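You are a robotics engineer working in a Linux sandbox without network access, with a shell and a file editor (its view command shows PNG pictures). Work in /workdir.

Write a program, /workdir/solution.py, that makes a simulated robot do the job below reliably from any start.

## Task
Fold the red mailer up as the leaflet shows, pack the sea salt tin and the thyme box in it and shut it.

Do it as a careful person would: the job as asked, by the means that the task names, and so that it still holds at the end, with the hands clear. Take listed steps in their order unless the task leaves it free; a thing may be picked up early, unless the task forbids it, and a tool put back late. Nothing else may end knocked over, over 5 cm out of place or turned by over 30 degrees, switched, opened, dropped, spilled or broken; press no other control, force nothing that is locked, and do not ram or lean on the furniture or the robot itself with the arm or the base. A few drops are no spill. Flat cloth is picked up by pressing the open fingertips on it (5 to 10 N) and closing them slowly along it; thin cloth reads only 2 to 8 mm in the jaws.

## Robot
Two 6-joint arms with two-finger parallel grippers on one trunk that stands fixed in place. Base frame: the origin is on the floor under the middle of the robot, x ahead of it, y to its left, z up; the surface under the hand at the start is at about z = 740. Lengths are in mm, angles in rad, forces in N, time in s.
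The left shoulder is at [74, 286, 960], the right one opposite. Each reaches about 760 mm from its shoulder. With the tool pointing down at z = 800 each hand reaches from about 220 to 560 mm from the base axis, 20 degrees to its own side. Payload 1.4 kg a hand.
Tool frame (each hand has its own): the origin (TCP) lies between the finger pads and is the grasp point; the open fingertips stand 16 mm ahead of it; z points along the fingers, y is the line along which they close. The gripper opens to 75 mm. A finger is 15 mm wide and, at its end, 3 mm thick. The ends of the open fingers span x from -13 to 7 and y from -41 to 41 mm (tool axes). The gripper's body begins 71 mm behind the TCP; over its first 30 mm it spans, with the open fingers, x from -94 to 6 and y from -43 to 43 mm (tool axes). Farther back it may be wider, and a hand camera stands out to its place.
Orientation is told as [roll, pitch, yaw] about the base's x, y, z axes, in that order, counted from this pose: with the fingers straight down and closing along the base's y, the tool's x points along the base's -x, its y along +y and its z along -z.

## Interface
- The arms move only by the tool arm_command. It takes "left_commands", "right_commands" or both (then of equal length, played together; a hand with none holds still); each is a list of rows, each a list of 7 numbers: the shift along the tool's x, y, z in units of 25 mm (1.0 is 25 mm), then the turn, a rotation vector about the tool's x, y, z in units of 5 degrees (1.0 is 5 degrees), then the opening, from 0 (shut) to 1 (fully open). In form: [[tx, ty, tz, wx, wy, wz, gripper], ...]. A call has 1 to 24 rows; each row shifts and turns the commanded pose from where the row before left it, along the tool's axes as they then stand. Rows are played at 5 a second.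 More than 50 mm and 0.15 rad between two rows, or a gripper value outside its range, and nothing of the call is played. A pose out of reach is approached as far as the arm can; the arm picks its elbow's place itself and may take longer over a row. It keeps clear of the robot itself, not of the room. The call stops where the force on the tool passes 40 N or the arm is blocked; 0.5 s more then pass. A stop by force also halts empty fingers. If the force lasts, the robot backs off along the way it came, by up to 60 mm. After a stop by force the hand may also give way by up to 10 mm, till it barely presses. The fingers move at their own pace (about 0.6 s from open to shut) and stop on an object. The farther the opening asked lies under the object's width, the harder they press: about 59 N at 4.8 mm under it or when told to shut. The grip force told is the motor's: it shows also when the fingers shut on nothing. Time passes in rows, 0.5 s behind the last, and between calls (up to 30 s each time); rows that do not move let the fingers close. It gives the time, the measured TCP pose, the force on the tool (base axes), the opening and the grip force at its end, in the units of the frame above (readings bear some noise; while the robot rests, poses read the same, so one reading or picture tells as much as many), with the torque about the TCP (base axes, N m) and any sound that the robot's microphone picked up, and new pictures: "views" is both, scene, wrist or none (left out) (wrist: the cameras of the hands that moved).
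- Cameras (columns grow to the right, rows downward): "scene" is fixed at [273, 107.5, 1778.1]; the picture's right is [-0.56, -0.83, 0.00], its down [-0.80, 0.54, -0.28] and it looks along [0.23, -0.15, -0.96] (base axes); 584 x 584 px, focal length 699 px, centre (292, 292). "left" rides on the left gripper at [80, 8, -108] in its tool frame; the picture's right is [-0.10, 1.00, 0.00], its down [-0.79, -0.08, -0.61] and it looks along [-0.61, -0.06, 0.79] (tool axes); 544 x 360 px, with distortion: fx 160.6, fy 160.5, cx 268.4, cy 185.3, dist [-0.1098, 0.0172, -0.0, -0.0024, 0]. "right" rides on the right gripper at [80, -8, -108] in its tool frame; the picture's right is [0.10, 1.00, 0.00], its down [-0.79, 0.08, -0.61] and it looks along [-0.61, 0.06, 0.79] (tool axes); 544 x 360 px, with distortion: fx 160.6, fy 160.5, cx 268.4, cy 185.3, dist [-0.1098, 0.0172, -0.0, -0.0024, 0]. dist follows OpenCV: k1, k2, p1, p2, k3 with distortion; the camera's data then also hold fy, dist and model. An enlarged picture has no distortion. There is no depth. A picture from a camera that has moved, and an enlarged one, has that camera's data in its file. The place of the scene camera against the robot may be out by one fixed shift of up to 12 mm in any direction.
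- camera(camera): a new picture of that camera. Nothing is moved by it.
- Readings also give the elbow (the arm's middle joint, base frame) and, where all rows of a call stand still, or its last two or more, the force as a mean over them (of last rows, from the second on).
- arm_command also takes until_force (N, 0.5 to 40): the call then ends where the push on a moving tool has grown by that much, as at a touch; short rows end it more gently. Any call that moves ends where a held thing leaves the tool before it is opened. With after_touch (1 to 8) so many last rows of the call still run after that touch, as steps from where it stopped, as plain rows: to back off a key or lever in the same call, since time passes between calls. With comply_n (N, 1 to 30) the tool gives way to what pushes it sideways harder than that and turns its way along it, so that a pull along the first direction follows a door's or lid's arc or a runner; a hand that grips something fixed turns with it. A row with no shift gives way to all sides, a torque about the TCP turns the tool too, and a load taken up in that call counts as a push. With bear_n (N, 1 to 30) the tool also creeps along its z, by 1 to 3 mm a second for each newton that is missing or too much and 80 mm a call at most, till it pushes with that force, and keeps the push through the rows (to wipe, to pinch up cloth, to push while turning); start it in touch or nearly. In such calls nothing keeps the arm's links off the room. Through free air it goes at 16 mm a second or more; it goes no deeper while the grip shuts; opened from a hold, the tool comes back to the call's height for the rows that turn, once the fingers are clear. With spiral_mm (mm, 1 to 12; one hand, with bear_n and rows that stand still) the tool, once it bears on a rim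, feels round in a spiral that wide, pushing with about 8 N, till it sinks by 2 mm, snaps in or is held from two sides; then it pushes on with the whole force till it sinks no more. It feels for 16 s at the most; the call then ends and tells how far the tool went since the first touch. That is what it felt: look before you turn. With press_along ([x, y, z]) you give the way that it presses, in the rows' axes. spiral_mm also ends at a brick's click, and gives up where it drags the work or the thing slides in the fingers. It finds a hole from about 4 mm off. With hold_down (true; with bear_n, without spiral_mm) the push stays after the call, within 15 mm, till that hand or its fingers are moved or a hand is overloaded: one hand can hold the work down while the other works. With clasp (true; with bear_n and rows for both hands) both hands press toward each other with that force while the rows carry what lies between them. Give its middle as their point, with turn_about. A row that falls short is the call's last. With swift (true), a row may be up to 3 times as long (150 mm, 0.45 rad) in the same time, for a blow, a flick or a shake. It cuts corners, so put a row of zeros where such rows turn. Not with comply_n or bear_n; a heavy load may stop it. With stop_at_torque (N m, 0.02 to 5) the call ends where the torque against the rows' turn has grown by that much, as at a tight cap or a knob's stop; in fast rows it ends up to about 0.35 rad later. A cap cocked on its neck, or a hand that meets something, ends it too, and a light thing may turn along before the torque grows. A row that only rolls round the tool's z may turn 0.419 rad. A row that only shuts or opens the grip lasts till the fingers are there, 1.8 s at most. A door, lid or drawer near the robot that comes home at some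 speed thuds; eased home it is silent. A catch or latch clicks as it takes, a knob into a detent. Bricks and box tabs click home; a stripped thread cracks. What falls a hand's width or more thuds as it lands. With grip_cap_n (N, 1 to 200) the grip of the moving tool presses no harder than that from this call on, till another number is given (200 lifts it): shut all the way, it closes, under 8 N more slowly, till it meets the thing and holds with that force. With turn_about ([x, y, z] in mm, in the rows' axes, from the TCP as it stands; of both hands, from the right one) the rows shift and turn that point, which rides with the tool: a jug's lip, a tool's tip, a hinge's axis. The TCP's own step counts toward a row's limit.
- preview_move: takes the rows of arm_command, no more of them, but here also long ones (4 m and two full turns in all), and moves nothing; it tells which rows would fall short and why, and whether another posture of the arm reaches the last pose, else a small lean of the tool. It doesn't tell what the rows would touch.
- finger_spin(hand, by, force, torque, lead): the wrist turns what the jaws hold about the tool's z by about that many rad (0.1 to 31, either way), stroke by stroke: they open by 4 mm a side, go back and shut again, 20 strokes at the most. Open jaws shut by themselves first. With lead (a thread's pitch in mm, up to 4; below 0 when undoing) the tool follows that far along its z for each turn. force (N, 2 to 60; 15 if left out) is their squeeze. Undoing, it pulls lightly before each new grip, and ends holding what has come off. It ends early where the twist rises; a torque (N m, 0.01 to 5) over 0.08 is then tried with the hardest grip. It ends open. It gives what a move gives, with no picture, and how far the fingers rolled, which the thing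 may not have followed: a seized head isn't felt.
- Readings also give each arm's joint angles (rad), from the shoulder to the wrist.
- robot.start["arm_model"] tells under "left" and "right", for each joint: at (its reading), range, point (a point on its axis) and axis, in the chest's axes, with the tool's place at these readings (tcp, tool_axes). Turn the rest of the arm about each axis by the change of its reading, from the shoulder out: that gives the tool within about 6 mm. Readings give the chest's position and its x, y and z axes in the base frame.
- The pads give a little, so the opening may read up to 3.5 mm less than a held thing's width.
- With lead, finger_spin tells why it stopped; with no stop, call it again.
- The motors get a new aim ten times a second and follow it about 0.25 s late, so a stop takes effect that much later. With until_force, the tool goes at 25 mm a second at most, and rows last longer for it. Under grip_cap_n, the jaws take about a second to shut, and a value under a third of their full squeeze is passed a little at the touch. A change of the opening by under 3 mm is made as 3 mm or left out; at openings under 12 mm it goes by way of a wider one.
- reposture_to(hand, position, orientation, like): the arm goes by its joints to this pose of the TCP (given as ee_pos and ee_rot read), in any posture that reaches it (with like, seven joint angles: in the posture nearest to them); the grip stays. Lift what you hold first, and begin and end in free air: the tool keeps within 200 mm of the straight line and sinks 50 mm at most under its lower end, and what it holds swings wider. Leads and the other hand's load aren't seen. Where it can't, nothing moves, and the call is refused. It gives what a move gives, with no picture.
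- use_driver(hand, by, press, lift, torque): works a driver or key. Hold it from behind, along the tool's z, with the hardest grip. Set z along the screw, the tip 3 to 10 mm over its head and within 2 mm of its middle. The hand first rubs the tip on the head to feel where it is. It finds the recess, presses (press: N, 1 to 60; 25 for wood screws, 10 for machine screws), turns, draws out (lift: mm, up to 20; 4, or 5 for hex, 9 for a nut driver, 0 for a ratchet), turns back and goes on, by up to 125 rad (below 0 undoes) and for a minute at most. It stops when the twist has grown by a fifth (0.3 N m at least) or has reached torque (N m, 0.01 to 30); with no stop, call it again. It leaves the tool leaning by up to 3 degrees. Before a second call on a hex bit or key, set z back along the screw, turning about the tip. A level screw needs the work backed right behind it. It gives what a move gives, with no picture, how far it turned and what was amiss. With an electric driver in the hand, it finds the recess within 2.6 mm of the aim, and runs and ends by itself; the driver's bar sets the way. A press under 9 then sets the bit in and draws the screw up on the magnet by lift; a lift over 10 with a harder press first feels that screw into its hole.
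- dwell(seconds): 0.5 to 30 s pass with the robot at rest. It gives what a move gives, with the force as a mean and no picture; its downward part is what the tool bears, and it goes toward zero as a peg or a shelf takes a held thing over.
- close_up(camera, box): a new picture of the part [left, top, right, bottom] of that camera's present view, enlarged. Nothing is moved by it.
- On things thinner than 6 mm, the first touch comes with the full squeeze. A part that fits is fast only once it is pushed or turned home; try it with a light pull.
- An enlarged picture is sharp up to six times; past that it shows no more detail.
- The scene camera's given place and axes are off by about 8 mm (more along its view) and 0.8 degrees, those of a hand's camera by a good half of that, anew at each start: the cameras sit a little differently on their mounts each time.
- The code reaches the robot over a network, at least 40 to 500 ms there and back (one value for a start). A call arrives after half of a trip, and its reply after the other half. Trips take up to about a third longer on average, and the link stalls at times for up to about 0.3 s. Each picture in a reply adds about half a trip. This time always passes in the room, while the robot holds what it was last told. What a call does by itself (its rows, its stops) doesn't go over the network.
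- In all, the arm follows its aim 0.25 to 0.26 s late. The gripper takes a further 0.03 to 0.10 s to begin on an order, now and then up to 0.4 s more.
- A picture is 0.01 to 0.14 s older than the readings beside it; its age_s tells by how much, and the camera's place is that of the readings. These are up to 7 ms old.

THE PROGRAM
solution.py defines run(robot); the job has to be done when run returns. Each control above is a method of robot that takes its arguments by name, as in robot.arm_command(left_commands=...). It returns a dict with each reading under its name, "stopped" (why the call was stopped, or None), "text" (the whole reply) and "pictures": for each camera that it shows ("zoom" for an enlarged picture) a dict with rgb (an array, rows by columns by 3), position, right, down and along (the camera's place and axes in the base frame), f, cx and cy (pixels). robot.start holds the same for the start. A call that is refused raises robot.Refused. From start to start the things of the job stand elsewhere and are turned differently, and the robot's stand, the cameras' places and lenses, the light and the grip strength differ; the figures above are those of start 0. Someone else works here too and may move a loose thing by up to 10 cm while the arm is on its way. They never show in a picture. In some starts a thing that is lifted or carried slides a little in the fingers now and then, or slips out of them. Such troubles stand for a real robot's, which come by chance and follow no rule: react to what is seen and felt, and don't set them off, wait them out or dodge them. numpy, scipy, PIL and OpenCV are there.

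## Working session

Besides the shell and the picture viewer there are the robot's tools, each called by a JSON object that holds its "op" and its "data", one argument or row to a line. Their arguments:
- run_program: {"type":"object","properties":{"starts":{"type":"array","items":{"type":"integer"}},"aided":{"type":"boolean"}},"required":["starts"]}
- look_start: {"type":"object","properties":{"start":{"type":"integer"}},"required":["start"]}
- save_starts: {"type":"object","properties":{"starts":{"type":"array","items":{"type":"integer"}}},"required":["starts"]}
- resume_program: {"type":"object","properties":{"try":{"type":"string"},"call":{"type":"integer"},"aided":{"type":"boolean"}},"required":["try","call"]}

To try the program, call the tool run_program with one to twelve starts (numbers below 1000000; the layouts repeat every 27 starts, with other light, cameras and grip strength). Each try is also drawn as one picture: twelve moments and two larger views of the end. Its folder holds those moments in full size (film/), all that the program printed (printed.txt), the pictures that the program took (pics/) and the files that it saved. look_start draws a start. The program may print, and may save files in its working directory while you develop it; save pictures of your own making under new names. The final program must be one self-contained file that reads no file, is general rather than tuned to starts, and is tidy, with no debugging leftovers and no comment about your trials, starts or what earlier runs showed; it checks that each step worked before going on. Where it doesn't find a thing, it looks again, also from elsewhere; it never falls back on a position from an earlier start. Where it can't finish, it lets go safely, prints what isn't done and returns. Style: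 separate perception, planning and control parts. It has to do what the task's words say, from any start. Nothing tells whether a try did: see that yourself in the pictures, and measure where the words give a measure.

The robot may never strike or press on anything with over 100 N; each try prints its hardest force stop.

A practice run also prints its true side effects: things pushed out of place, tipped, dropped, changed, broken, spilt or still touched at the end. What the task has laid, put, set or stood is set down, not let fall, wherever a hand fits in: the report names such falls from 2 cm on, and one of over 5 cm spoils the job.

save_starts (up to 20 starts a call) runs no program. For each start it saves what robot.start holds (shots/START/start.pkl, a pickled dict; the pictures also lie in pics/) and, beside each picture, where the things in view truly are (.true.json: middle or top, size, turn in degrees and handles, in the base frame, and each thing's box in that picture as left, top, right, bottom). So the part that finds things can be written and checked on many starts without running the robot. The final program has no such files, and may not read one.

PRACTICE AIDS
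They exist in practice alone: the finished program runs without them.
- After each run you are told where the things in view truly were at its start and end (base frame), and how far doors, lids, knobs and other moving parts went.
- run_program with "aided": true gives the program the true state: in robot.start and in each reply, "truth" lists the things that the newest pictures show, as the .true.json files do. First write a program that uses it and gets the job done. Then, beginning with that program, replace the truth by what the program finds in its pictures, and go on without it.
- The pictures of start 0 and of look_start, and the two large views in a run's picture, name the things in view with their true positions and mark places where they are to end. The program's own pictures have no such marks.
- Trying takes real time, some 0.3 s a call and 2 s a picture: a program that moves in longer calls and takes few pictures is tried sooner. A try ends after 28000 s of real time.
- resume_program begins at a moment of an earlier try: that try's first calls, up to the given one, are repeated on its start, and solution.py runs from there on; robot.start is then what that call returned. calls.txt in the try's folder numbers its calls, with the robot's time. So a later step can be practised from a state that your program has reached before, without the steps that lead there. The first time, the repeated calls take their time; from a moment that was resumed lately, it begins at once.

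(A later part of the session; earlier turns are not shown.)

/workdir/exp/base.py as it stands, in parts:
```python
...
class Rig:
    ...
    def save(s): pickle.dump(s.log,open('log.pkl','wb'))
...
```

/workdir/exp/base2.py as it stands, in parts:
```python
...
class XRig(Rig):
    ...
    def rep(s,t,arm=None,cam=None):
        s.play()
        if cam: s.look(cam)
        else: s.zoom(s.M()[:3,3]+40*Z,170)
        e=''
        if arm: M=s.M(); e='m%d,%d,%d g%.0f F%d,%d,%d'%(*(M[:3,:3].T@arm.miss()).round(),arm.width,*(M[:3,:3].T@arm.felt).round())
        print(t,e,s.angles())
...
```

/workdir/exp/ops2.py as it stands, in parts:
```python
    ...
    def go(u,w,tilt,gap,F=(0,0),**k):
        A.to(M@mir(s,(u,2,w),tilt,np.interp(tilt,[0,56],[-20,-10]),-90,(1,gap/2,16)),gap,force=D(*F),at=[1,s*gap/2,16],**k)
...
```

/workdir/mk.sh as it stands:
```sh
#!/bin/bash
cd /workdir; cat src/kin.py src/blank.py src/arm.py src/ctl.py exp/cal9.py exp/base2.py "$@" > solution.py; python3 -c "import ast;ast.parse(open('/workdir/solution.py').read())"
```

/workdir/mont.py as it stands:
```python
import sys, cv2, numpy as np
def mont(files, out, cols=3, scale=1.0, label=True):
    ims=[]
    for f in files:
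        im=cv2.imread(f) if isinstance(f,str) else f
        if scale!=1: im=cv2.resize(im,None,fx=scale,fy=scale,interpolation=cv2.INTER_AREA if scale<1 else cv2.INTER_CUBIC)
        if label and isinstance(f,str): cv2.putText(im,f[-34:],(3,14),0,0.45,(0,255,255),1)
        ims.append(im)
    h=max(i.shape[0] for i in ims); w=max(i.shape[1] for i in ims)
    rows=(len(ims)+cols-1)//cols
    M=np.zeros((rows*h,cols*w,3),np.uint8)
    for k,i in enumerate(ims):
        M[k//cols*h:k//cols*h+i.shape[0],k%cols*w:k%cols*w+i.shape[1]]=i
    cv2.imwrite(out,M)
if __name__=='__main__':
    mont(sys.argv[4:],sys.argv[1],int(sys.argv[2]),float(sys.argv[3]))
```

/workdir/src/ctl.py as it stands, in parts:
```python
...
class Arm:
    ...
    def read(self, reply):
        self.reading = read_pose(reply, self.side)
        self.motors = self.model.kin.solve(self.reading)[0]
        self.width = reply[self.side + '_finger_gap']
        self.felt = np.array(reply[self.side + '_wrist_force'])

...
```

```bash
cd /workdir; cat exp/ops1.py exp/ops2.py exp/e13a.py exp/e13.py
```

```text
def sincos(d): return np.sin(np.radians(d)),np.cos(np.radians(d))
def park(g,s): g.arms[s].to(tool([330,-s*330,900],-Z,-X),75)
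SPOTS=np.array([(u,v,3) for u in range(-180,181,20) for v in (-30,0,30)]+[(u,v,3) for u in range(-60,61,20) for v in (-85,-65,70,95,130,160,190)],float)
def drag(g,M,goal,press=11,mu=.6):
    Ms=[mix(M,goal,t) for t in np.linspace(0,1,7)]; W=np.array([apply(m,SPOTS) for m in Ms])
    cost={s:(np.linalg.norm(W[...,:2]-[395,-s*150],axis=2)**4).mean(0) for s in(-1,1)}
    apart=(W[:,:,None,1]-W[:,None,:,1]).min(0)
    i,j=np.unravel_index((cost[-1][:,None]+cost[1]+1e7*np.maximum(0,190-apart)**2).argmin(),apart.shape)
    P={-1:W[:,i],1:W[:,j]}; G=lambda s,p:tool(p,[0,.3*s,-1],[-1,-.4*s,0]); A=g.arms
    for s in A: A[s].to(up(70,G(s,P[s][0])),0); A[s].to(up(8,G(s,P[s][0])),step=15)
    g.settle(g.L,g.R,within=2)
    for s in A: A[s].to(G(s,P[s][0]),step=4); A[s].to(force=-press*Z,rows=2)
    n=int(max(np.linalg.norm(P[s][1]-P[s][0]) for s in A)/12)+1
    for s in A:
        for k in range(1,7):
            F=press*(mu*unit(P[s][k]-P[s][k-1]+1e-6)-Z)
            if k==1: A[s].to(force=F,rows=2)
            A[s].to(G(s,P[s][k]),force=F,rows=n)
    g.card(M=goal); g.rep('drag',g.L)
    for arm in A.values(): arm.aim=arm.pose; arm.to(force=-press*Z,rows=2); arm.to(rows=2); arm.to(up(12,arm.aim),step=6); arm.to(up(70,arm.aim))
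    g.rep('dragged',g.R)
def flip(g,arm,M,hold,out,xdir,lean,length,top=45,press=25,cap=15,a0=-2.0):
    o=np.array([*out,0.]); xd=np.array([*xdir,0.]); ax=np.cross(o,Z); sn,cs=sincos(lean)
    z=-Z*cs-xd*sn
    sy=np.sign(np.cross(z,xd)@o); cx=6 if lean>0 else -4 if lean<0 else 1
    def P(a,gap,h=0):
        at=np.array([cx,-sy*(gap/2+1.5),16]); return M@about([*hold,3+h],turn(ax,a))@tool([*hold,3+h],z,xd,at),at
    G=min(75,length+12)
    mid=np.array([cx,0,16]); arm.to(P(a0,G,60)[0],G,at=mid); arm.to(P(a0,G,8)[0],at=mid,step=12); g.settle(arm)
    arm.to(P(a0,G)[0],at=mid,step=3); arm.to(force=-15*Z,at=mid,rows=3); g.play()
    G2=length+3
    arm.gap=G2-14; arm.to(P(a0,G2+3)[0],force=-press*Z,at=P(0,G2+3)[1],rows=5); g.play(grip_cap_n=cap)
    T,at=P(top,G2+3); arm.to(T,force=-press*Z,at=at); g.rep('flip',arm)
    arm.to(at=at,rows=2); arm.to(P(top-3,G,8)[0],G,at=at,rows=3); arm.to(P(top-35,G,50)[0]); g.rep('rel',arm)
def on_panel(M,name,angles,tip,z,x): return M@panel_poses(angles)[name]@tool([*tip,1.5],[*z,0],[*x,0])
def mix(A,B,t): return blend(A,B,float(np.clip(t,0,1)),np.zeros(3))
def place(x,y,yaw): return pose(turn(Z,yaw),[x,y,740])
def lean(tip,az,el,roll=0,at=(0,0,16)):
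    sa,ca=sincos(az); se,ce=sincos(el); d=np.array([ca*ce,sa*ce,se])
    return tool(tip,-d,turn(d,-roll)@[sa,-ca,0],at)
def up(h,T): return pose(None,h*Z)@T
def hold(g,arm,T,press=22,above=70):
    arm.to(up(above,T),0); arm.to(up(8,T),step=15); g.settle(arm,within=3); arm.to(T,step=4); arm.to(force=-press*Z,rows=4); g.play(grip_cap_n=200)
def unhold(g,arm,above=80):
    arm.to(rows=4); arm.to(up(12,arm.aim),step=6); arm.to(up(above-12,arm.aim))
def moment(L,th): return .9*L*min(1,th/40)
def back_push(g,M):
    L,R=g.L,g.R
    R.to(M@lean((190,170,70),20,45),0); R.to(M@lean((170,195,28),22,19))
    hold(g,L,M@lean((20,-30,3),-118,32,180)); g.settle(R,within=3); g.rep('ready',R)
    R.to(M@lean((110,170,27),25,19),step=12); g.rep('in',R)
    for th in range(38,149,10):
        s,c=sincos(th); T=M@lean((45,52.5+50*c+4*s,1.5+50*s-4*c),np.interp(th,[38,90,140],[32,50,55]),np.interp(th,[38,60,90,140],[20,25,38,62]))
        R.to(T,force=M[:3,:3]@[0,-s,c]*moment(170,th)/50*min(1,th/70),step=8)
        if th in (38,68,98,128,148): g.settle(R,within=5,tries=2); g.rep(th,R)
    for k in range(2): R.correct(); g.rep('more',R)
    for th in (125,100,70):
        s,c=sincos(th); R.to(M@lean((45,52.5+50*c+4*s,1.5+50*s-4*c),45,np.interp(th,[60,90,140],[25,38,62])),step=10)
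    R.to(M@lean((170,120,80),25,35)); unhold(g,L); g.rep('rel',R)
def front_fold(g,arm,M,M2,M3):
    sn,cs=sincos(28)
    P=lambda M,th,h=0: up(h,on_panel(M,'front',{'front':th},(-32,-90),(sn,cs),(-1,0)))
    th0=g.truth['front wall']['now']; a=52
    T=P(M,a); T[:3,3]+=apply(P(M,th0),[0,0,4])-apply(T,[0,0,4])+2*Z
    arm.to(up(40,T)@pose(None,[0,0,-50]),28); arm.to(pose(None,M[:3,:3]@[0,-28,10])@T); g.settle(arm); arm.to(T,step=8); g.settle(arm); g.rep('fork',arm); g.look(arm.side)
    arm.gap=0; arm.to(P(M,a,1),rows=4); g.play(grip_cap_n=200); g.rep('grasp',arm)
    for th in range(60,151,10):
        arm.to(P(mix(M,M2,(th-50)/80),th,1),force=-Z*th/40)
        if th in(90,120,140,150): g.rep(th,arm)
    for th in (125,105,85): arm.to(P(mix(M2,M3,(146-th)/60),th,1))
    g.rep('back',arm); arm.to(gap=30,rows=2); arm.to(arm.aim@pose(None,[0,0,-60])); g.rep('rel',arm)

def tilted(tip,du,dv,heading,at=(0,0,16)):
    "body leans du degrees toward +u and dv toward +v; tool x points along heading (deg from +u)"
    R=rotvec(np.radians([-dv,du,0]))@turn(Z,heading+180)@TOOL_DOWN
    return pose(R,np.array(tip,float)-R@np.array(at,float))
def tip_corners(T,gap): return apply(T,[(x,s*(gap/2+2.5),16) for x in(-4,6) for s in(-1,1)])
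def front_fold(g,arm,M,M2,M3):
    sn,cs=sincos(28); th0=g.truth['front wall']['now']; a=52; G=32
    g.card({'back':15,'front':th0},['front'],M)
    d=min(22,(60*sincos(th0)[0]-6)/sincos(a)[0])
    P=lambda M,th,h=0: up(h,on_panel(M,'front',{'front':th},(-32,-112.5+d),(sn,cs),(-1,0)))
    T=P(np.eye(4),a); c=tip_corners(T,G); c=c[c[:,2].argmin()]
    T=M@pose(None,[0,-52.5-56-c[1],2-c[2]])@T
    arm.to(up(30,T)@pose(None,[0,0,-60]),G); arm.to(T@pose(None,[0,0,-25]),step=15); g.settle(arm,within=3); arm.to(T,step=6); g.rep('fork',arm)
    arm.gap=0; arm.to(P(M,a,0),force=-2*Z,rows=4); g.play(grip_cap_n=200); g.rep('grasp',arm)
    for th in range(60,161,10):
        m=mix(M,M2,(th-50)/80); g.card({'front':min(th,140)},M=m)
        arm.to(P(m,min(th,153),1),force=-Z*th/40)
        if th in(160,): arm.to(force=arm.force,rows=10); g.rep(th,arm)
    for th in (125,105,85): m=mix(M2,M3,(146-th)/60); g.card({'front':th},M=m); arm.to(P(m,th,1))
    g.settle(arm); g.rep('back',arm); arm.to(gap=30,rows=2); arm.to(arm.aim@pose(None,[0,0,-60])); g.rep('rel',arm)
def back_push(g,M):
    L,R=g.L,g.R; g.card({'back':15,'front':80},['back','lid',('wing',1),('outer',-1)],M)
    R.to(M@lean((190,170,70),20,45),0); R.to(M@lean((160,185,12),15,28))
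    H=M@lean((-80,-22,3),200,34,180); L.to(up(110,H),0)
    hold(g,L,H,press=28); g.settle(R,within=3); g.rep('ready',R)
    R.to(M@lean((112,174,12),15,28),step=12); g.rep('in',R); R.to(M@lean((92,162,36),20,19),step=10)
    def P(th):
        s,c=sincos(th); r=np.interp(th,[30,70],[100,54])
        return M@lean((np.interp(th,[30,80],[70,-10]),52.5+r*c+4*s,1.5+r*s-4*c),np.interp(th,[30,60,90,140],[22,42,56,58]),np.interp(th,[38,60,90,140],[17,22,38,62])),M[:3,:3]@[0,-s,c]*moment(170,th)/r
    for th in range(28,149,10):
        g.card({'back':min(th,142)}); T,F=P(th); R.to(T,force=F,step=10)
        if th in (38,68,98,128,148): g.settle(R,within=6,tries=1); g.rep(th,R)
    R.correct(); R.to(force=R.force,rows=8); g.rep('more',R)
    for th in (125,100,70): g.card({'back':max(th,80)}); R.to(P(th)[0],step=10)
    R.to(M@lean((170,120,80),25,35)); unhold(g,L,110); g.rep('rel',R)
def shift(g,arm,M,goal):
    sn,cs=sincos(20); g.card({},['front'],M)
    P=lambda M,h=0: up(h,on_panel(M,'front',{'front':84},(-35,-95),(sn,cs),(-1,0)))
    arm.to(P(M,45),30); g.settle(arm,within=3); arm.to(P(M),step=12); arm.gap=0; arm.to(rows=3); g.rep('grasp',arm)
    for t in (.25,.5,.75,1): m=mix(M,goal,t); g.card(M=m); arm.to(P(m))
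    g.settle(arm); arm.to(gap=30,rows=2); arm.to(P(goal,45)); g.rep('shifted',arm)
def mir(s,tip,du,dv,heading,at=(0,0,16)):
    return tilted((s*tip[0],tip[1],tip[2]),s*du,dv,90+s*(heading-90),(at[0],s*at[1],at[2]))
EAR={1:[46,2,-91,17, 38,-35,-95,16, 12,-42,-85,15],-1:[34,-14,18,17, 44,-2,8,16, 37,3,-13,15]}
def ears(g,M,s):
    A=g.arms[s]; g.card({'front':82,'back':82},[('front_ear',s),('back_ear',s),('outer',-s)],M)
    for name,e in(('back_ear',1),('front_ear',-1)):
        def P(ph,r=38):
            sn,c=sincos(ph); o=[np.interp(ph,[0,70,140],EAR[e][k::4]) for k in range(4)]
            return M@mir(s,(85+r*c+5*sn,e*(55-r*sn+5*c),o[3]),*o[:3]), M[:3,:3]@[-s*sn,-e*c,-.5*np.clip(ph/100-.4,0,1)]*moment(55,max(ph,0))/r
        T=P(-35,42)[0]; out=pose(None,M[:3,:3]@[s*35,0,8])@T; A.to(up(70,out),0); A.to(out); A.to(T,step=15); g.settle(A,within=3,tries=2); g.rep(name,A)
        for ph in range(-20,146,15):
            g.card({(name,s):min(ph,140)}); T,F=P(ph); A.to(T,force=F,step=10)
            if ph in(40,85,115,145): g.settle(A,within=4,tries=1); g.rep(ph,A)
        for ph in (120,90,60): g.card({(name,s):max(ph,80)}); A.to(P(ph)[0],step=12)
        A.to(pose(None,M[:3,:3]@[s*50,0,35])@A.aim); g.rep('rel',A)
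def side(g,M,s):
    A=g.arms[s]; g.card({},[('outer',s),('top',s),('inner',s),('outer',-s)],M); D=lambda u,w:M[:3,:3]@[s*u,0,w]
    def go(u,w,tilt,gap,F=(0,0),**k):
        A.to(M@mir(s,(u,2,w),tilt,np.interp(tilt,[0,56],[-20,-10]),-90,(1,gap/2,16)),gap,force=D(*F),at=[1,s*gap/2,16],**k)
    go(235,60,45,0); go(228,8,56,0); g.settle(A,within=2,tries=2); go(203,8,56,0,step=8); g.rep('under',A)
    K=np.array([(5,28,56,0),(20,40,56,0),(50,55,52,0),(72,68,40,20),(85,85,20,55),(86,110,5,66),(87,135,0,60)],float)
    for i in np.arange(0,6.1,.5):
        o,f,t,gap=[np.interp(i,range(7),k) for k in K.T]; ang={('outer',s):o,('top',s):f/2-max(0,(60-f)/4),('inner',s):f/2+max(0,(60-f)/4)}; g.card(ang)
        p=apply(panel_poses(ang)['inner',s],[s*200,0,-2]); sn,c=sincos(o+f); Fn=moment(98,f/2)/44
        go(s*p[0],p[2],t,gap,(-Fn*sn,Fn*c),step=10)
        if i in(4,5,6): g.settle(A,within=4,tries=1); g.rep('%d,%d'%(o,f),A)
    g.look(A.side)
    go(54,27,0,42,(0,-2),rows=4); g.rep('near',A)
    A.gap=0; A.to(M@mir(s,(85,2,24),0,-20,-90,(1,0,16)),rows=4); g.play(grip_cap_n=200); g.rep("shut",A); g.look(A.side)
    A.to(gap=40,rows=3); A.to(up(70,A.aim)); g.rep('rel',A); g.look(A.side)
def run(robot):
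    g=XRig(robot); L,R=g.L,g.R; g.card({},list(PANELS))
    drag(g,g.M(),place(390,0,-113)); park(g,-1); g.play()
    flip(g,R,g.M(),(152,0),(1,0),(0,-1),8,61,top=45)
    flip(g,R,g.M(),(40,-47),(0,-1),(1,0),15,60,top=45)
    flip(g,R,g.M(),(100,45),(0,1),(1,0),15,63,top=48); park(g,1); g.play()
    flip(g,L,g.M(),(-152,0),(-1,0),(0,-1),12,61,top=50)
    g.mark('flipped')
    front_fold(g,L,g.M(),place(360,0,-72),place(375,10,-126)); g.mark('front')
    back_push(g,g.M()); park(g,1); g.mark('back')
    shift(g,L,g.M(),place(400,0,-90)); g.mark('shifted')
    H=g.M()@mir(-1,(80,-25,3),45,-15,-90,(5,0,16)); L.to(up(100,H),0); hold(g,L,H,press=24)
    ears(g,g.M(),1); g.mark('ears')
    side(g,g.M(),1); g.mark('side')
def run(robot):
    g=XRig(robot); L,R=g.L,g.R; g.restore('034_start9','ears')
    side(g,g.M(),1); g.mark('side')
```

View /workdir/start0/pics/000_scene.png

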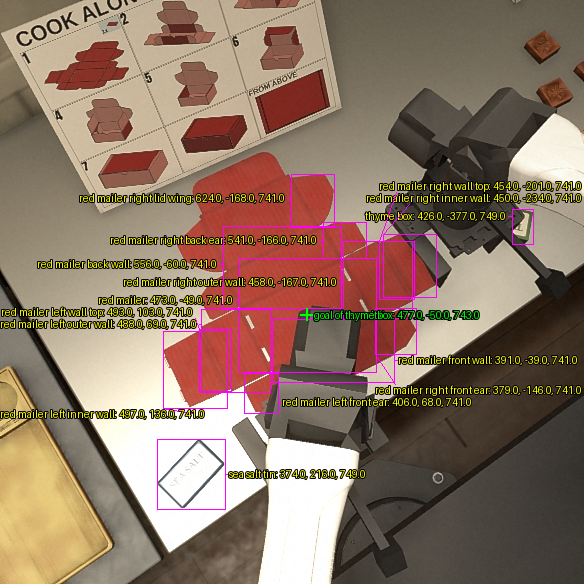

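```bash
cd /workdir; ls pics runs/035_start9 runs/035_start9/pics runs/035_start9/film; cat runs/035_start9/printed.txt | head -40; cat off/chk.py off/dry.py dry.sh off/opt.py off/t8.py; cat shots/9/pics/*scene.true.json | head -120
```

```text
pics:
m.png

runs/035_start9:
calls.txt
film
film.png
pics
printed.txt
solution.py
state_side.pkl

runs/035_start9/film:
00_165s.png
01_175s.png
02_175s.png
03_185s.png
04_201s.png
05_201s.png
06_212s.png
07_212s.png
08_223s.png
09_235s.png
10_235s.png
11_246s.png

runs/035_start9/pics:
180_zoom.json
180_zoom.png
184_zoom.json
184_zoom.png
186_zoom.json
186_zoom.png
190_zoom.json
190_zoom.png
191_right.json
191_right.png
193_zoom.json
193_zoom.png
195_zoom.json
195_zoom.png
196_right.json
196_right.png
198_zoom.json
198_zoom.png
199_right.json
199_right.png
under m0,1,4 g0 F4,6,-6 lfe=-9 liw=20 fw=71 lbe=-10 bw=69 riw=22 rbe=81 rfe=82 llw=-4 @398,1,742,-90,t0
85,85 m0,-1,-1 g55 F4,-7,2 riw=72 row=85 rwt=14 rbe=88 rfe=88
86,110 m1,-1,-1 g66 F5,-6,2 riw=103 rwt=12
87,135 m-6,0,8 g60 F1,-2,12 fw=74 bw=72 riw=110 row=95 rwt=8 rbe=104 rfe=113
near m-11,2,12 g45 F6,-8,12 riw=118 rwt=5 rfe=109
shut m-13,1,-7 g34 F-12,5,-7 riw=126 row=90 rwt=25 rbe=90 rfe=90
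rel m-5,5,4 g40 F1,-1,-4 fw=82 lbe=-7 riw=70 row=52 rwt=13 rbe=81 rfe=83
MARK side 246.0
import sys,pickle,numpy as np,cv2
exec(open('/workdir/src/kin.py').read()); exec(open('/workdir/src/blank.py').read())
np.set_printoptions(precision=2,suppress=True,linewidth=200)
am=pickle.load(open('/workdir/shots/0/start.pkl','rb'))['arm_model']
K={h:Kinematics(am[h],np.array([0,0,960.])) for h in('left','right')}
def box(lo,hi,d=12):
    g=[np.linspace(a,b,max(2,int((b-a)/d)+1)) for a,b in zip(lo,hi)]
    P=np.stack(np.meshgrid(*g,indexing='ij'),-1).reshape(-1,3)
    return P[(np.isclose(P,lo)|np.isclose(P,hi)).any(1)]
def finger():
    P=[]
    for z in np.arange(16,-55,-5.):
        xb=np.interp(-z,[-16,0,25,40,48],[-4,-16,-45,-65,-92]); t=np.interp(16-z,[0,35,60,70],[2.5,9,24,26])
        for x in np.linspace(xb,6,int((6-xb)/7)+2): P+=[(x,0,z),(x,t,z)]
    return np.array(P)
FING=finger()
BODY=np.vstack([box((-94,-43,-101),(6,43,-71)),[(-44+32*np.cos(a),32*np.sin(a),z) for a in np.arange(0,6.28,.5) for z in range(-100,-200,-14)]])
CAM=np.vstack([box((0,-12,-135),(60,12,-120)),box((60,-26,-138),(104,26,-96))])
def hand_parts(T,gap):
    f=FING+[0,gap/2,0]
    return dict(f1=apply(T,f),f2=apply(T,f*[1,-1,1]),body=apply(T,BODY),cam=apply(T,CAM))
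def arm_spheres(h,T):
    q,room=K[h].solve(T); _,p,a=K[h].chain(q); S=[]
    for A,B,r in((p[1],p[2],42),(p[2],p[3],38),(p[3],p[4],42)):
        S+=[(*(A+(B-A)*t),r) for t in np.linspace(0,1,int(np.linalg.norm(B-A)/25)+2)]
    return np.array(S),q,room
def poly_dist(P,poly):
    a=poly; b=np.roll(poly,-1,0); d=b-a; w=P[:,None,:2]-a
    t=np.clip((w*d).sum(2)/(d*d).sum(1),0,1); e=np.linalg.norm(w-t[...,None]*d,axis=2).min(1)
    c=((a[:,1]>P[:,None,1])!=(b[:,1]>P[:,None,1]))&(w[...,0]<d[:,0]*w[...,1]/np.where(d[:,1]==0,1e-9,d[:,1]))
    e[c.sum(1)%2==1]=0
    return np.hypot(e,P[:,2]-1.5)-1.5
def card_dist(P,M,ang,skip=()):
    ps=panel_poses(ang); best=(1e9,None)
    for n,pn in PANELS.items():
        if n in skip: continue
        d=poly_dist(apply(inverse(M@ps[n]),P),pn[3]).min()
        if d<best[0]: best=(d,n)
    return best
def tool(tip,z,x,at=(0,0,16)):
    z=unit(z); x=unit(np.array(x,float)-z*(z@np.array(x,float))); R=np.stack([x,np.cross(z,x),z],1)
    return pose(R,np.array(tip,float)-R@np.array(at,float))
def MM(x=360,y=0,yaw=-90): return pose(turn(Z,yaw),[x,y,740])
def check(h,T,gap,M,ang,skip=()):
    S,q,room=arm_spheres(h,T); H=hand_parts(T,gap); rest=np.vstack([H['body'],H['cam']]); F=np.vstack([H['f1'],H['f2']])
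    tab=min(rest[:,2].min(),(S[:,2]-S[:,3]).min())-740
    A=np.vstack([np.c_[rest,np.zeros(len(rest))],S[12:]])
    plate=(np.linalg.norm(np.maximum(0,np.c_[A[:,0]-158,abs(A[:,2]-904)-11,abs(A[:,1])-400]),axis=1)-A[:,3]).min()
    plate=plate_dist(h,T,gap,S)
    return dict(room=room,q=q,tab=tab,ftab=F[:,2].min()-740,plate=plate,body=card_dist(rest,M,ang),fing=card_dist(F,M,ang,skip))
def fmt(c): return 'room %.2f tab %.0f ftab %.0f plate %.0f body %.0f %s fing %.0f %s q %s'%(c['room'],c['tab'],c['ftab'],c['plate'],*c['body'],*c['fing'],c['q'])
def arms_dist(TL,gl,TR,gr):
    A=[]
    for h,T,g in(('left',TL,gl),('right',TR,gr)):
        P=np.vstack(list(hand_parts(T,g).values())); A.append(np.vstack([np.c_[P,np.zeros(len(P))],arm_spheres(h,T)[0]]))
    from scipy.spatial.distance import cdist
    return (cdist(A[0][:,:3],A[1][:,:3])-A[0][:,3:]-A[1][:,3]).min()
def draw(M,ang,hands,eye=(-500,-250,450),size=420,span=520):
    from scipy.spatial import ConvexHull
    c=M[:3,3]+[0,0,80]; al=-unit(eye); rt=unit(np.cross(al,Z)); dn=np.cross(al,rt); R=np.stack([rt,dn,al],1)
    im=np.full((size,size,3),235,np.uint8); zb=np.full((size,size),1e9); yy,xx=np.mgrid[:size,:size]
    def face(P,col,edge=False):
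        Q=(P-c)@R; Q[:,:2]=Q[:,:2]*size/span+size/2
        n=np.cross(Q-Q.mean(0),np.roll(Q,-1,0)-Q.mean(0)).sum(0)
        if abs(n[2])<1e-6: return
        m=np.zeros((size,size),np.uint8); cv2.fillPoly(m,[Q[:,:2].round().astype(np.int32)],1)
        if edge: cv2.polylines(m,[Q[:,:2].round().astype(np.int32)],True,2)
        z=np.clip(Q[0,2]-(n[0]*(xx-Q[0,0])+n[1]*(yy-Q[0,1]))/n[2],Q[:,2].min(),Q[:,2].max()); k=(m>0)&(z<zb); zb[k]=z[k]
        im[k]=np.array(col)*(.5+.5*abs(unit(n)@unit([.3,.6,.7]))); im[k&(m==2)]=0
    ps=panel_poses(ang)
    for n,pn in PANELS.items(): face(apply(M@ps[n],np.c_[pn[3],np.full(len(pn[3]),1.5)]),(70,70,240),True)
    for h,T,g in hands:
        H=hand_parts(T,g); parts=[H['f1'][:60],H['f1'][50:],H['f2'][:60],H['f2'][50:],H['body'][:-104],H['body'][-104:],H['cam']]
        for P in parts:
            for s in ConvexHull(P).simplices: face(P[s].copy(),(150,130,110))
        for s in arm_spheres(h,T)[0]: face(s[:3]+s[3]*np.array([rt*np.cos(a)+dn*np.sin(a) for a in np.arange(0,6.28,.5)]),(210,210,210),True)
    return im
def sheet(ims,f,cols=3):
    ims=list(ims)
    while len(ims)%cols: ims.append(ims[0]*0)
    cv2.imwrite(f,np.vstack([np.hstack(ims[i:i+cols]) for i in range(0,len(ims),cols)]))
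def sincos(d): return np.sin(np.radians(d)),np.cos(np.radians(d))
def lean(tip,az,el,roll=0,at=(0,0,16)):
    "body toward azimuth az (from +u to +v), elevation el; roll 0: tool x horizontal, clockwise of az; 90: camera on top"
    sa,ca=sincos(az); se,ce=sincos(el); d=np.array([ca*ce,sa*ce,se])
    return tool(tip,-d,turn(d,-roll)@[sa,-ca,0],at)
def plate_dist(h,T,gap=0,S=None):
    if S is None: S=arm_spheres(h,T)[0]
    C=np.vstack([S[-5,:3],S[-1,:3],apply(T,[(-44,0,-85),(86,0,-122)])])
    a=C[:,0]-149; b=abs(C[:,2]-832)-33
    return (np.hypot(np.maximum(a,0),np.maximum(b,0))+np.minimum(0,np.maximum(a,b))-[54,64,74,32]).min()
"dry run of solution.py with an ideal robot. usage: dry.py x y yaw [draw tags...]"
import pickle,sys,numpy as np
ns={}; exec(open('/workdir/solution.py').read(),ns)
exec(open('/workdir/off/chk.py').read())
class Fake:
    class Refused(Exception): pass
    def __init__(s):
        s.start=pickle.load(open('/workdir/shots/9/start.pkl','rb')); s.start['truth']=[dict(name='red mailer',centre=[float(sys.argv[1]),float(sys.argv[2]),741],yaw=float(sys.argv[3]),tilt=0)]+[dict(name=n,now=20) for n in ('back wall','right back ear','front wall')]+[dict(name='sea salt tin',centre=[388,271,749],yaw=149),dict(name='thyme box',centre=[570,-241,749],yaw=-82)]
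    def dwell(s,**k): return dict(clock=0)
    def camera(s,**k): return {}
    close_up=camera
A=ns['Arm']; worst={}; ANG={}; SKIP=[]; ims=[]
oq=A.queue; ot=A.to
def low(k,v,tag=''):
    if v<worst.get(k,(1e9,))[0]: worst[k]=(v,tag)
def short(n): return str(n) if not isinstance(n,tuple) else n[0]+'LR'[n[1]>0]
def queue(s,c,gap):
    q,r=s.model.kin.solve(c); rg=s.model.kin.range; low('room',r*100,s.side[0]+str(np.minimum(q-rg[:,0],rg[:,1]-q).argmin()+1)); oq(s,c,gap)
def to(s,goal=None,*a,**k):
    a0=s.aim; ot(s,goal,*a,**k)
    for sh in ((.25,.5,.75,1) if ns['steps_between'](a0,s.aim,20,.3)>1 else (1,)):
        T=ns['blend'](a0,s.aim,sh); c=check(s.side,T,s.gap,G[0].M(),ANG,SKIP+['floor'])
        for n in('tab','ftab','plate'): low(n,c[n],s.side[0])
        for n in('body','fing'): low(n,c[n][0],s.side[0]+':'+short(c[n][1]))
    low('arms',min(arms_dist(G[0].L.command,G[0].L.gap,G[0].R.command,G[0].R.gap),arms_dist(G[0].L.aim,G[0].L.gap,G[0].R.aim,G[0].R.gap)))
    return s
AM=ns['ArmModel']; og=AM.off_the_stand
def guard(s,q): T=og(s,q); low('guard',s.kin.forward(q)[0,3]-T[0,3]); return T
AM.off_the_stand=guard
A.queue=queue; A.to=to; A.pose=property(lambda s:s.aim if hasattr(s,'aim') else s.reading); G=[]
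def play(s,**k):
    for a in s.arms.values(): a.rows=[]
def rep(s,t,*a,**k):
    for arm in s.arms.values(): arm.to(force=arm.force,at=arm.at)
    print(t,' '.join('%s=%.0f%s'%(k,*v) for k,v in worst.items() if v[0]<dict(room=40,tab=30,ftab=4,plate=20,guard=-.5,body=25,fing=12,arms=70)[k])); worst.clear()
    if str(t) in sys.argv[4:]:
        for eye in ((-500,-150,350),(-1,0,500)): ims.append(draw(s.M(),ANG,[(x.side,x.aim,x.gap) for x in s.arms.values()],eye,size=360))
def card(s,skip=None,**k): pass
def card(s,ang={},skip=None,M=None):
    ANG.update(ang)
    if skip is not None: SKIP[:]=skip
    if M is not None: s.truth['red mailer'].update(centre=list(M[:3,3]),yaw=np.degrees(np.arctan2(M[1,0],M[0,0])))
XR=ns['XRig']; oi=XR.__init__
def init(s,r): G[:]=[s]; oi(s,r)
XR.__init__=init; XR.play=play; XR.rep=rep; XR.mark=lambda s,n:0; XR.card=card; ns['hzoom']=lambda *a,**k:0
ns['run'](Fake())
if ims: sheet(ims,'/workdir/pics/m.png',4 if len(ims)>2 else 2)
#!/bin/bash
cd /workdir; python3 off/dry.py 419 -27 -90 "$@" | sed -E 's/ftab=[0-3][lr]//;s/ftab=-0[lr]//;s/body=(1[0-9]|2[0-9])[lr]:[a-zA-Z_]*//;s/fing=([3-9]|1[0-9])[lr]:[a-zA-Z_]*//;s/tab=(1[2-9]|2[0-9]|30)[lr]//;s/room=(2[5-9]|[34][0-9])[lr][0-9]//;s/arms=[56][0-9]//' | awk 'NF>1'
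"pose optimiser. frames: (M, angles, {s:(T in mailer frame,gap,skip)})"
exec(open('/workdir/off/chk.py').read())
from scipy.spatial import ConvexHull
from scipy.spatial.distance import cdist
def planes(P):
    E=ConvexHull(P).equations; return E[np.unique(E.round(3),axis=0,return_index=True)[1]]
def fpiece(zs): return np.array([(x,y,z) for z in zs for x in(np.interp(-z,[-16,0,25,40,48],[-4,-16,-45,-65,-92]),6) for y in(0,np.interp(16-z,[0,35,60,70],[2.5,9,24,26]))])
FP=[planes(fpiece(z)) for z in((16,-20),(-20,-40),(-40,-48,-70))]
RP=[planes(box((-94,-43,-101),(6,43,-71),200)),planes(BODY[-104:]),planes(box((0,-12,-135),(60,12,-120),200)),planes(box((60,-26,-138),(104,26,-96),200))]
def sd(P,Es): return np.min([(P@E[:,:3].T+E[:,3]).max(1) for E in Es],0)
def hand_sd(P,T,gap):
    Q=apply(inverse(T),P); F=Q.copy(); F[:,1]=abs(F[:,1])-gap/2
    return sd(F,FP),sd(Q,RP)
def grid(poly):
    g=[(u,v) for u in np.arange(poly[:,0].min()+5,poly[:,0].max(),14) for v in np.arange(poly[:,1].min()+5,poly[:,1].max(),14) if cv2.pointPolygonTest(poly.astype('f4'),(u,v),False)>0]
    g+=[p for a,b in zip(poly,np.roll(poly,-1,0)) for p in np.linspace(a,b,int(np.linalg.norm(b-a)/8)+1,endpoint=False)]
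    return np.c_[g,np.full(len(g),1.5)]
GR={n:grid(p[3]) for n,p in PANELS.items()}; _c={}
def cardpts(ang):
    k=str(ang)
    if k not in _c: ps=panel_poses(ang); _c[k]=np.vstack([apply(ps[n],GR[n]) for n in GR])
    return _c[k]
NM=[n for n in GR for _ in GR[n]]; NI=np.array([list(GR).index(n) for n in NM])
COARSE=np.vstack([fpiece((16,-20,-48)),fpiece((16,-20,-48))*[1,-1,1],box((-94,-43,-101),(6,43,-71),28),BODY[-104::3],box((60,-26,-138),(104,26,-96),40)])
WANT=dict(room=45,tab=20,plate=28,body=18,fing=7,arms=65)
def clear(M,ang,hands):
    P=cardpts(ang); out={}; S={}
    for s,(T,gap,skip) in hands.items():
        h='left' if s<0 else 'right'; c='LR'[s>0]; f,b=hand_sd(P,T,gap); f[np.isin(NI,[list(GR).index(n) for n in ['floor',*skip] if n!='tip'])]=99
        if 'tip' in skip: f=f+np.maximum(0,12-.3*np.maximum(0,np.linalg.norm(P-apply(T,[0,0,16]),axis=1)-15))
        S[s],q,room=arm_spheres(h,M@T); rg=K[h].range
        out['room',c]=(room*100,np.minimum(q-rg[:,0],rg[:,1]-q).argmin()+1); out['fing',c]=(f.min(),NM[f.argmin()]); out['body',c]=(b.min(),NM[b.argmin()])
        W=apply(M@T,COARSE[24:]); A=np.vstack([np.c_[W,np.zeros(len(W))],S[s][12:]])
        out['tab',c]=((A[:,2]-A[:,3]).min()-740,'')
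        out['plate',c]=(plate_dist(h,M@T,gap,S[s]),'')
    if len(hands)==2:
        d=(cdist(S[-1][:,:3],S[1][:,:3])-S[-1][:,3:]-S[1][:,3]).min()
        for s in S:
            A=np.vstack([np.c_[apply(M@hands[s][0],COARSE),np.zeros(len(COARSE))],S[s][12:]])
            d=min(d,(np.minimum(*hand_sd(A[:,:3],M@hands[-s][0],hands[-s][1]))-A[:,3]).min())
        out['arms','']=(d,'')
    return out
def optimise(f,x0,sig,iters=40,pop=24,want={},reg=.02,extra=None,seed=0):
    W={**WANT,**want}; x0=np.array(x0,float); sig=np.array(sig,float)*np.ones(len(x0)); rng=np.random.default_rng(seed)
    def cost(x): return sum((max(0,W[k[0]]-v[0])/max(12,W[k[0]]*.6))**2 for fr in f(x) for k,v in clear(*fr).items())+reg*(((x-x0)/sig)**2).mean()+(extra(x) if extra else 0)
    m=np.zeros(len(x0)); C=np.eye(len(x0)); best=(cost(x0),x0); w=np.log(pop/3+.5)-np.log(np.arange(1,pop//3+1)); w/=w.sum()
    for it in range(iters):
        D=rng.multivariate_normal(m,C,pop); c=np.array([cost(x0+d*sig) for d in D]); o=c.argsort()[:len(w)]
        if c[o[0]]<best[0]: best=(c[o[0]],x0+D[o[0]]*sig)
        E=D[o]-m; C=.8*C+.2*(E.T*w)@E; m=w@D[o]
    x=best[1].round(); print('cost %.2f'%best[0],x.astype(int).tolist()); report(f(x),W); return x
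def report(frames,W=WANT):
    for i,fr in enumerate(frames):
        t=' '.join('%s%s=%.0f:%s'%(*k,v[0],v[1] if not isinstance(v[1],tuple) else v[1][0]) for k,v in clear(*fr).items() if v[0]<W[k[0]]-1)
        if t: print('  ',i,t)
def show(frames,eyes=((-500,-150,350),(-1,0,500))):
    ims=[draw(M,ang,[('left' if s<0 else 'right',M@T,g) for s,(T,g,_) in hands.items()],e,size=360,span=430) for M,ang,hands in frames for e in eyes]; sheet(ims,'/workdir/pics/m.png',min(4,len(ims)))
def tilted(tip,du,dv,heading,at=(0,0,16)):
    R=rotvec(np.radians([-dv,du,0]))@turn(Z,heading+180)@TOOL_DOWN
    return pose(R,np.array(tip,float)-R@np.array(at,float))
def mir(s,tip,du,dv,heading,at=(0,0,16)):
    return tilted((s*tip[0],tip[1],tip[2]),s*du,dv,90+s*(heading-90),(at[0],s*at[1],at[2]))
exec(open('/workdir/off/opt.py').read())
M=MM(400,0,-90); e=int(sys.argv[1]); other=float(sys.argv[2])
hold=(mir(-1,(80,-25,3),45,-15,-90,(5,0,16)),0,[('outer',-1),('front_ear',-1),('back_ear',-1),('wing',-1)])
def f(x):
    name=('back_ear' if e>0 else 'front_ear',1); fr=[]
    for ph in(-10,20,45,70,95,120,142):
        sn,c=sincos(ph); o=[np.interp(ph,[0,70,140],x[k::4]) for k in range(4)]
        fr.append((M,{"front":86,"back":85,('back_ear',1):other,('front_ear',1):other,name:ph,('inner',1):21},{1:(mir(1,(85+38*c+5*sn,e*(55-38*sn+5*c),o[3]),*o[:3]),0,['tip']),-1:hold}))
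    return fr
x0=[50,0,-90,16, 50,-15,-80,16, 30,-30,-20,16] if e>0 else [30,-25,-20,16, 35,-10,-20,16, 40,0,-30,16]
x=optimise(f,x0,[10,10,25,3]*3,iters=50,reg=.15,want=dict(fing=11),extra=lambda x:(np.maximum(0,x[3::4]-[16,16,16])**2).sum()/30+(np.diff(x[2::4])**2).sum()/2e4)
{"time_s": 0.0, "things": [{"name": "red mailer", "centre": [419.0, -27.0, 741.0], "size": [176.0, 105.0, 3.0], "yaw": -90.0, "tilt": 0, "foot_top_z": [740.0, 743.0], "box": [259, 287, 366, 395]}, {"name": "sea salt tin", "centre": [388.0, 271.0, 749.0], "size": [84.0, 52.0, 18.0], "yaw": 149.0, "tilt": 0, "foot_top_z": [740.0, 758.0], "box": [180, 218, 225, 245]}, {"name": "red mailer inside", "top": [423.0, -27.0, 743.0], "size": [132.0, 78.0], "yaw": -90.0}, {"name": "thyme box", "centre": [570.0, -241.0, 749.0], "size": [90.0, 48.0, 18.0], "yaw": -82.0, "tilt": 0, "foot_top_z": [740.0, 758.0], "box": [426, 351, 486, 407]}, {"name": "grooved side", "centre": [339.0, -555.0, 764.0], "size": [198.0, 13.0, 48.0], "yaw": 90.0, "tilt": 0, "foot_top_z": [740.0, 788.0], "box": [443, 574, 461, 584]}, {"name": "red mailer left front ear", "centre": [337.0, 81.0, 741.0], "handles": [[341.0, 99.0, 741.0]], "moves": "turns", "axis": [1.0, 0.0, 0.0], "pivot": [335.0, 58.0, 741.0], "now": -0.0, "shut_open": [90.0, 0.0], "box": [226, 304, 259, 340]}, {"name": "grooved side", "centre": [410.0, -555.0, 764.0], "size": [198.0, 13.0, 48.0], "yaw": -90.0, "tilt": 0, "foot_top_z": [740.0, 788.0], "box": [475, 543, 494, 559]}, {"name": "red mailer left inner wall", "centre": [419.0, 159.0, 741.0], "handles": [[419.0, 182.0, 741.0]], "moves": "turns", "axis": [1.0, 0.0, 0.0], "pivot": [419.0, 129.0, 741.0], "now": 0.0, "shut_open": [90.0, 0.0], "box": [221, 241, 280, 292]}, {"name": "red mailer left wall top", "centre":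 [419.0, 126.0, 741.0], "moves": "turns", "axis": [1.0, 0.0, 0.0], "pivot": [419.0, 123.0, 741.0], "now": 0.0, "shut_open": [90.0, 0.0], "box": [239, 262, 283, 294]}, {"name": "red mailer left outer wall", "centre": [419.0, 92.0, 741.0], "moves": "turns", "axis": [1.0, 0.0, 0.0], "pivot": [419.0, 62.0, 741.0], "now": -0.0, "shut_open": [90.0, 0.0], "box": [239, 263, 304, 320]}, {"name": "red mailer front wall", "centre": [336.0, -27.0, 741.0], "moves": "turns", "axis": [0.0, 1.0, 0.0], "pivot": [367.0, -27.0, 741.0], "now": 0.0, "shut_open": [90.0, 0.0], "box": [233, 321, 319, 416]}, {"name": "red mailer left back ear", "centre": [501.0, 81.0, 741.0], "handles": [[497.0, 99.0, 741.0]], "moves": "turns", "axis": [1.0, 0.0, 0.0], "pivot": [503.0, 58.0, 741.0], "now": 0.0, "shut_open": [90.0, 0.0], "box": [292, 257, 329, 287]}, {"name": "carved tile", "centre": [499.0, -540.0, 748.0], "size": [41.0, 41.0, 16.0], "yaw": -96.0, "tilt": 0, "foot_top_z": [740.0, 756.0], "box": [537, 533, 578, 573]}, {"name": "carved tile", "centre": [499.0, -620.0, 748.0], "size": [41.0, 41.0, 16.0], "yaw": -86.0, "tilt": 0, "foot_top_z": [740.0, 756.0]}, {"name": "red mailer back wall", "centre": [502.0, -27.0, 741.0], "moves": "turns", "axis": [0.0, -1.0, 0.0], "pivot": [472.0, -27.0, 741.0], "now": -0.0, "shut_open": [90.0, 0.0], "box": [305, 270, 390, 358]}, {"name": "red mailer right inner wall", "centre": [419.0, -213.0, 741.0], "handles": [[419.0, -235.0, 741.0]], "moves": "turns", "axis": [-1.0, 0.0, 0.0], "pivot": [419.0, -183.0, 741.0], "now": 0.0, "shut_open": [90.0, 0.0], "box": [347, 389, 412, 452]}]}
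```

```bash
cd /workdir; python3 mont.py pics/m.png 3 0.7 runs/035_start9/pics/{180,186,190,193,195,198}_zoom.png; python3 -c "
from PIL import Image; print(Image.open('/workdir/pics/m.png').size)"
```

```text
(1227, 818)
```

View /workdir/pics/m.png

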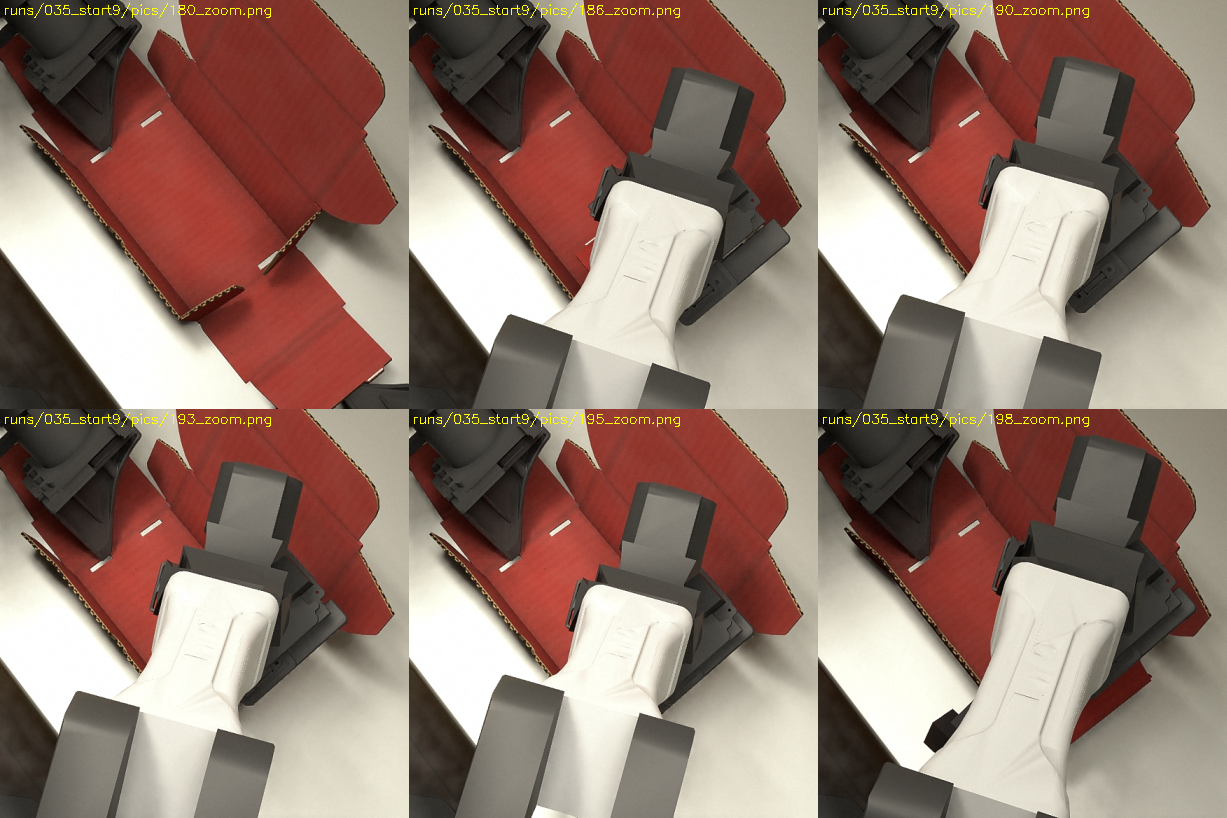

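```bash
cd /workdir; python3 - <<'E'
from PIL import Image
ims=[Image.open(f'runs/035_start9/pics/{n}_right.png').crop((150,90,400,300)).resize((600,504),Image.LANCZOS) for n in (191,196)]
o=Image.new('RGB',(1200,504)); [o.paste(i,(600*k,0)) for k,i in enumerate(ims)]; o.save('pics/m.png')
E
grep -n "" runs/035_start9/calls.txt | tail -12 | cut -c1-250
```

```text
157:157 237.3 s arm_command
158:158 237.5 s close_up
159:159 237.8 s camera
160:160 239.3 s arm_command
161:161 239.5 s close_up
162:162 241.1 s arm_command
163:163 241.2 s close_up
164:164 241.5 s camera
165:165 244.3 s arm_command
166:166 244.5 s close_up
167:167 244.7 s camera
168:168 246.0 s dwell
```

View /workdir/pics/m.png

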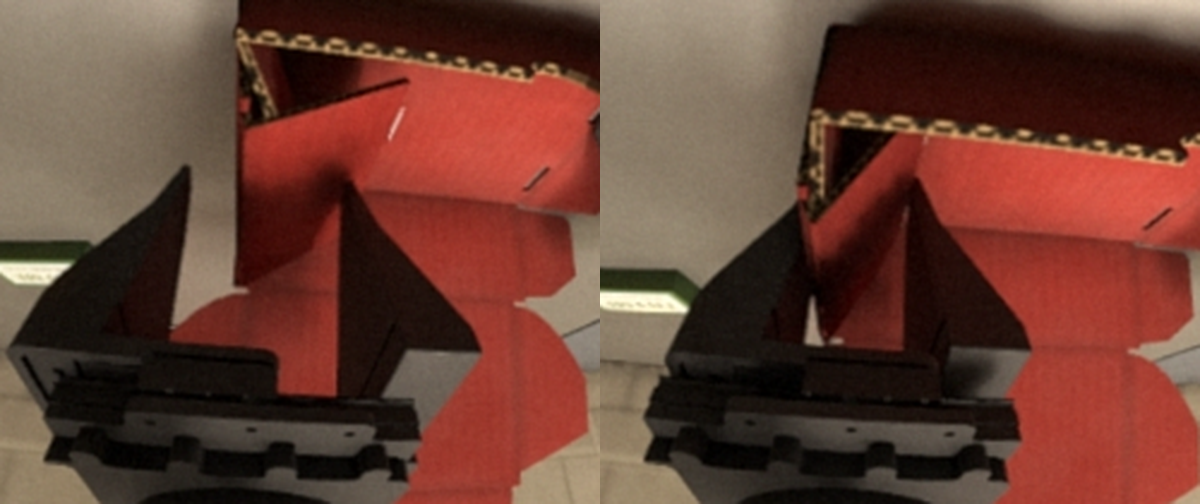

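```bash
cd /workdir; python3 - <<'E'
s=open('exp/ops2.py').read()
s=s.replace("ang={('outer',s):o,('top',s):f/2-max(0,(60-f)/4),('inner',s):f/2+max(0,(60-f)/4)}","tp=min(f-8,92); ang={('outer',s):o,('top',s):tp,('inner',s):f-tp}")
s=s.replace("(86,110,5,66),(87,135,0,60)],float)","(86,110,5,66),(87,135,0,60),(88,160,0,40)],float)").replace("np.arange(0,6.1,.5)","np.arange(0,7.1,.5)").replace("range(7),k","range(8),k").replace("i in(4,5,6)","i in(4,5,6,7)")
s=s.replace("""    go(54,27,0,42,(0,-2),rows=4); g.rep('near',A)\n""","").replace("(85,2,24),0,-20","(85,2,19),0,-20")
open('exp/ops2.py','w').write(s)
s=open('exp/e13a.py').read()
s=s.replace("(152,0),(1,0),(0,-1),8,61","(143,0),(1,0),(0,-1),8,69").replace("(-152,0),(-1,0),(0,-1),12,61","(-143,0),(-1,0),(0,-1),12,69")
open('exp/e13a.py','w').write(s)
E
./mk.sh exp/ops1.py exp/ops2.py exp/e13a.py; ./dry.sh | tail -22
```

```text
drag room=20r4 
flip guard=-5 
rel room=10r4
fork room=18l3 
160 room=14l4  body=9l:back
back room=20l4 
38 room=21r5   body=3r:wingR 
68    body=-1r:wingR 
98   body=-1r:wingR 
128   body=4l:wingL 
148   body=0l:wingL fing=-1l:wingL
more   body=0l:wingL fing=-1l:wingL
rel    body=1r:wingR 
back_ear   fing=2l:outerL
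85,85   body=8r:tuck fing=-0r:lid
86,110  body=9r:tuck fing=-1r:wingR
87,135   fing=1r:wingR
88,160  body=8r:lid fing=-0r:lid
shut  body=8r:lid fing=-1r:front_earR
rel  body=8r:lid fing=-1r:lid
```

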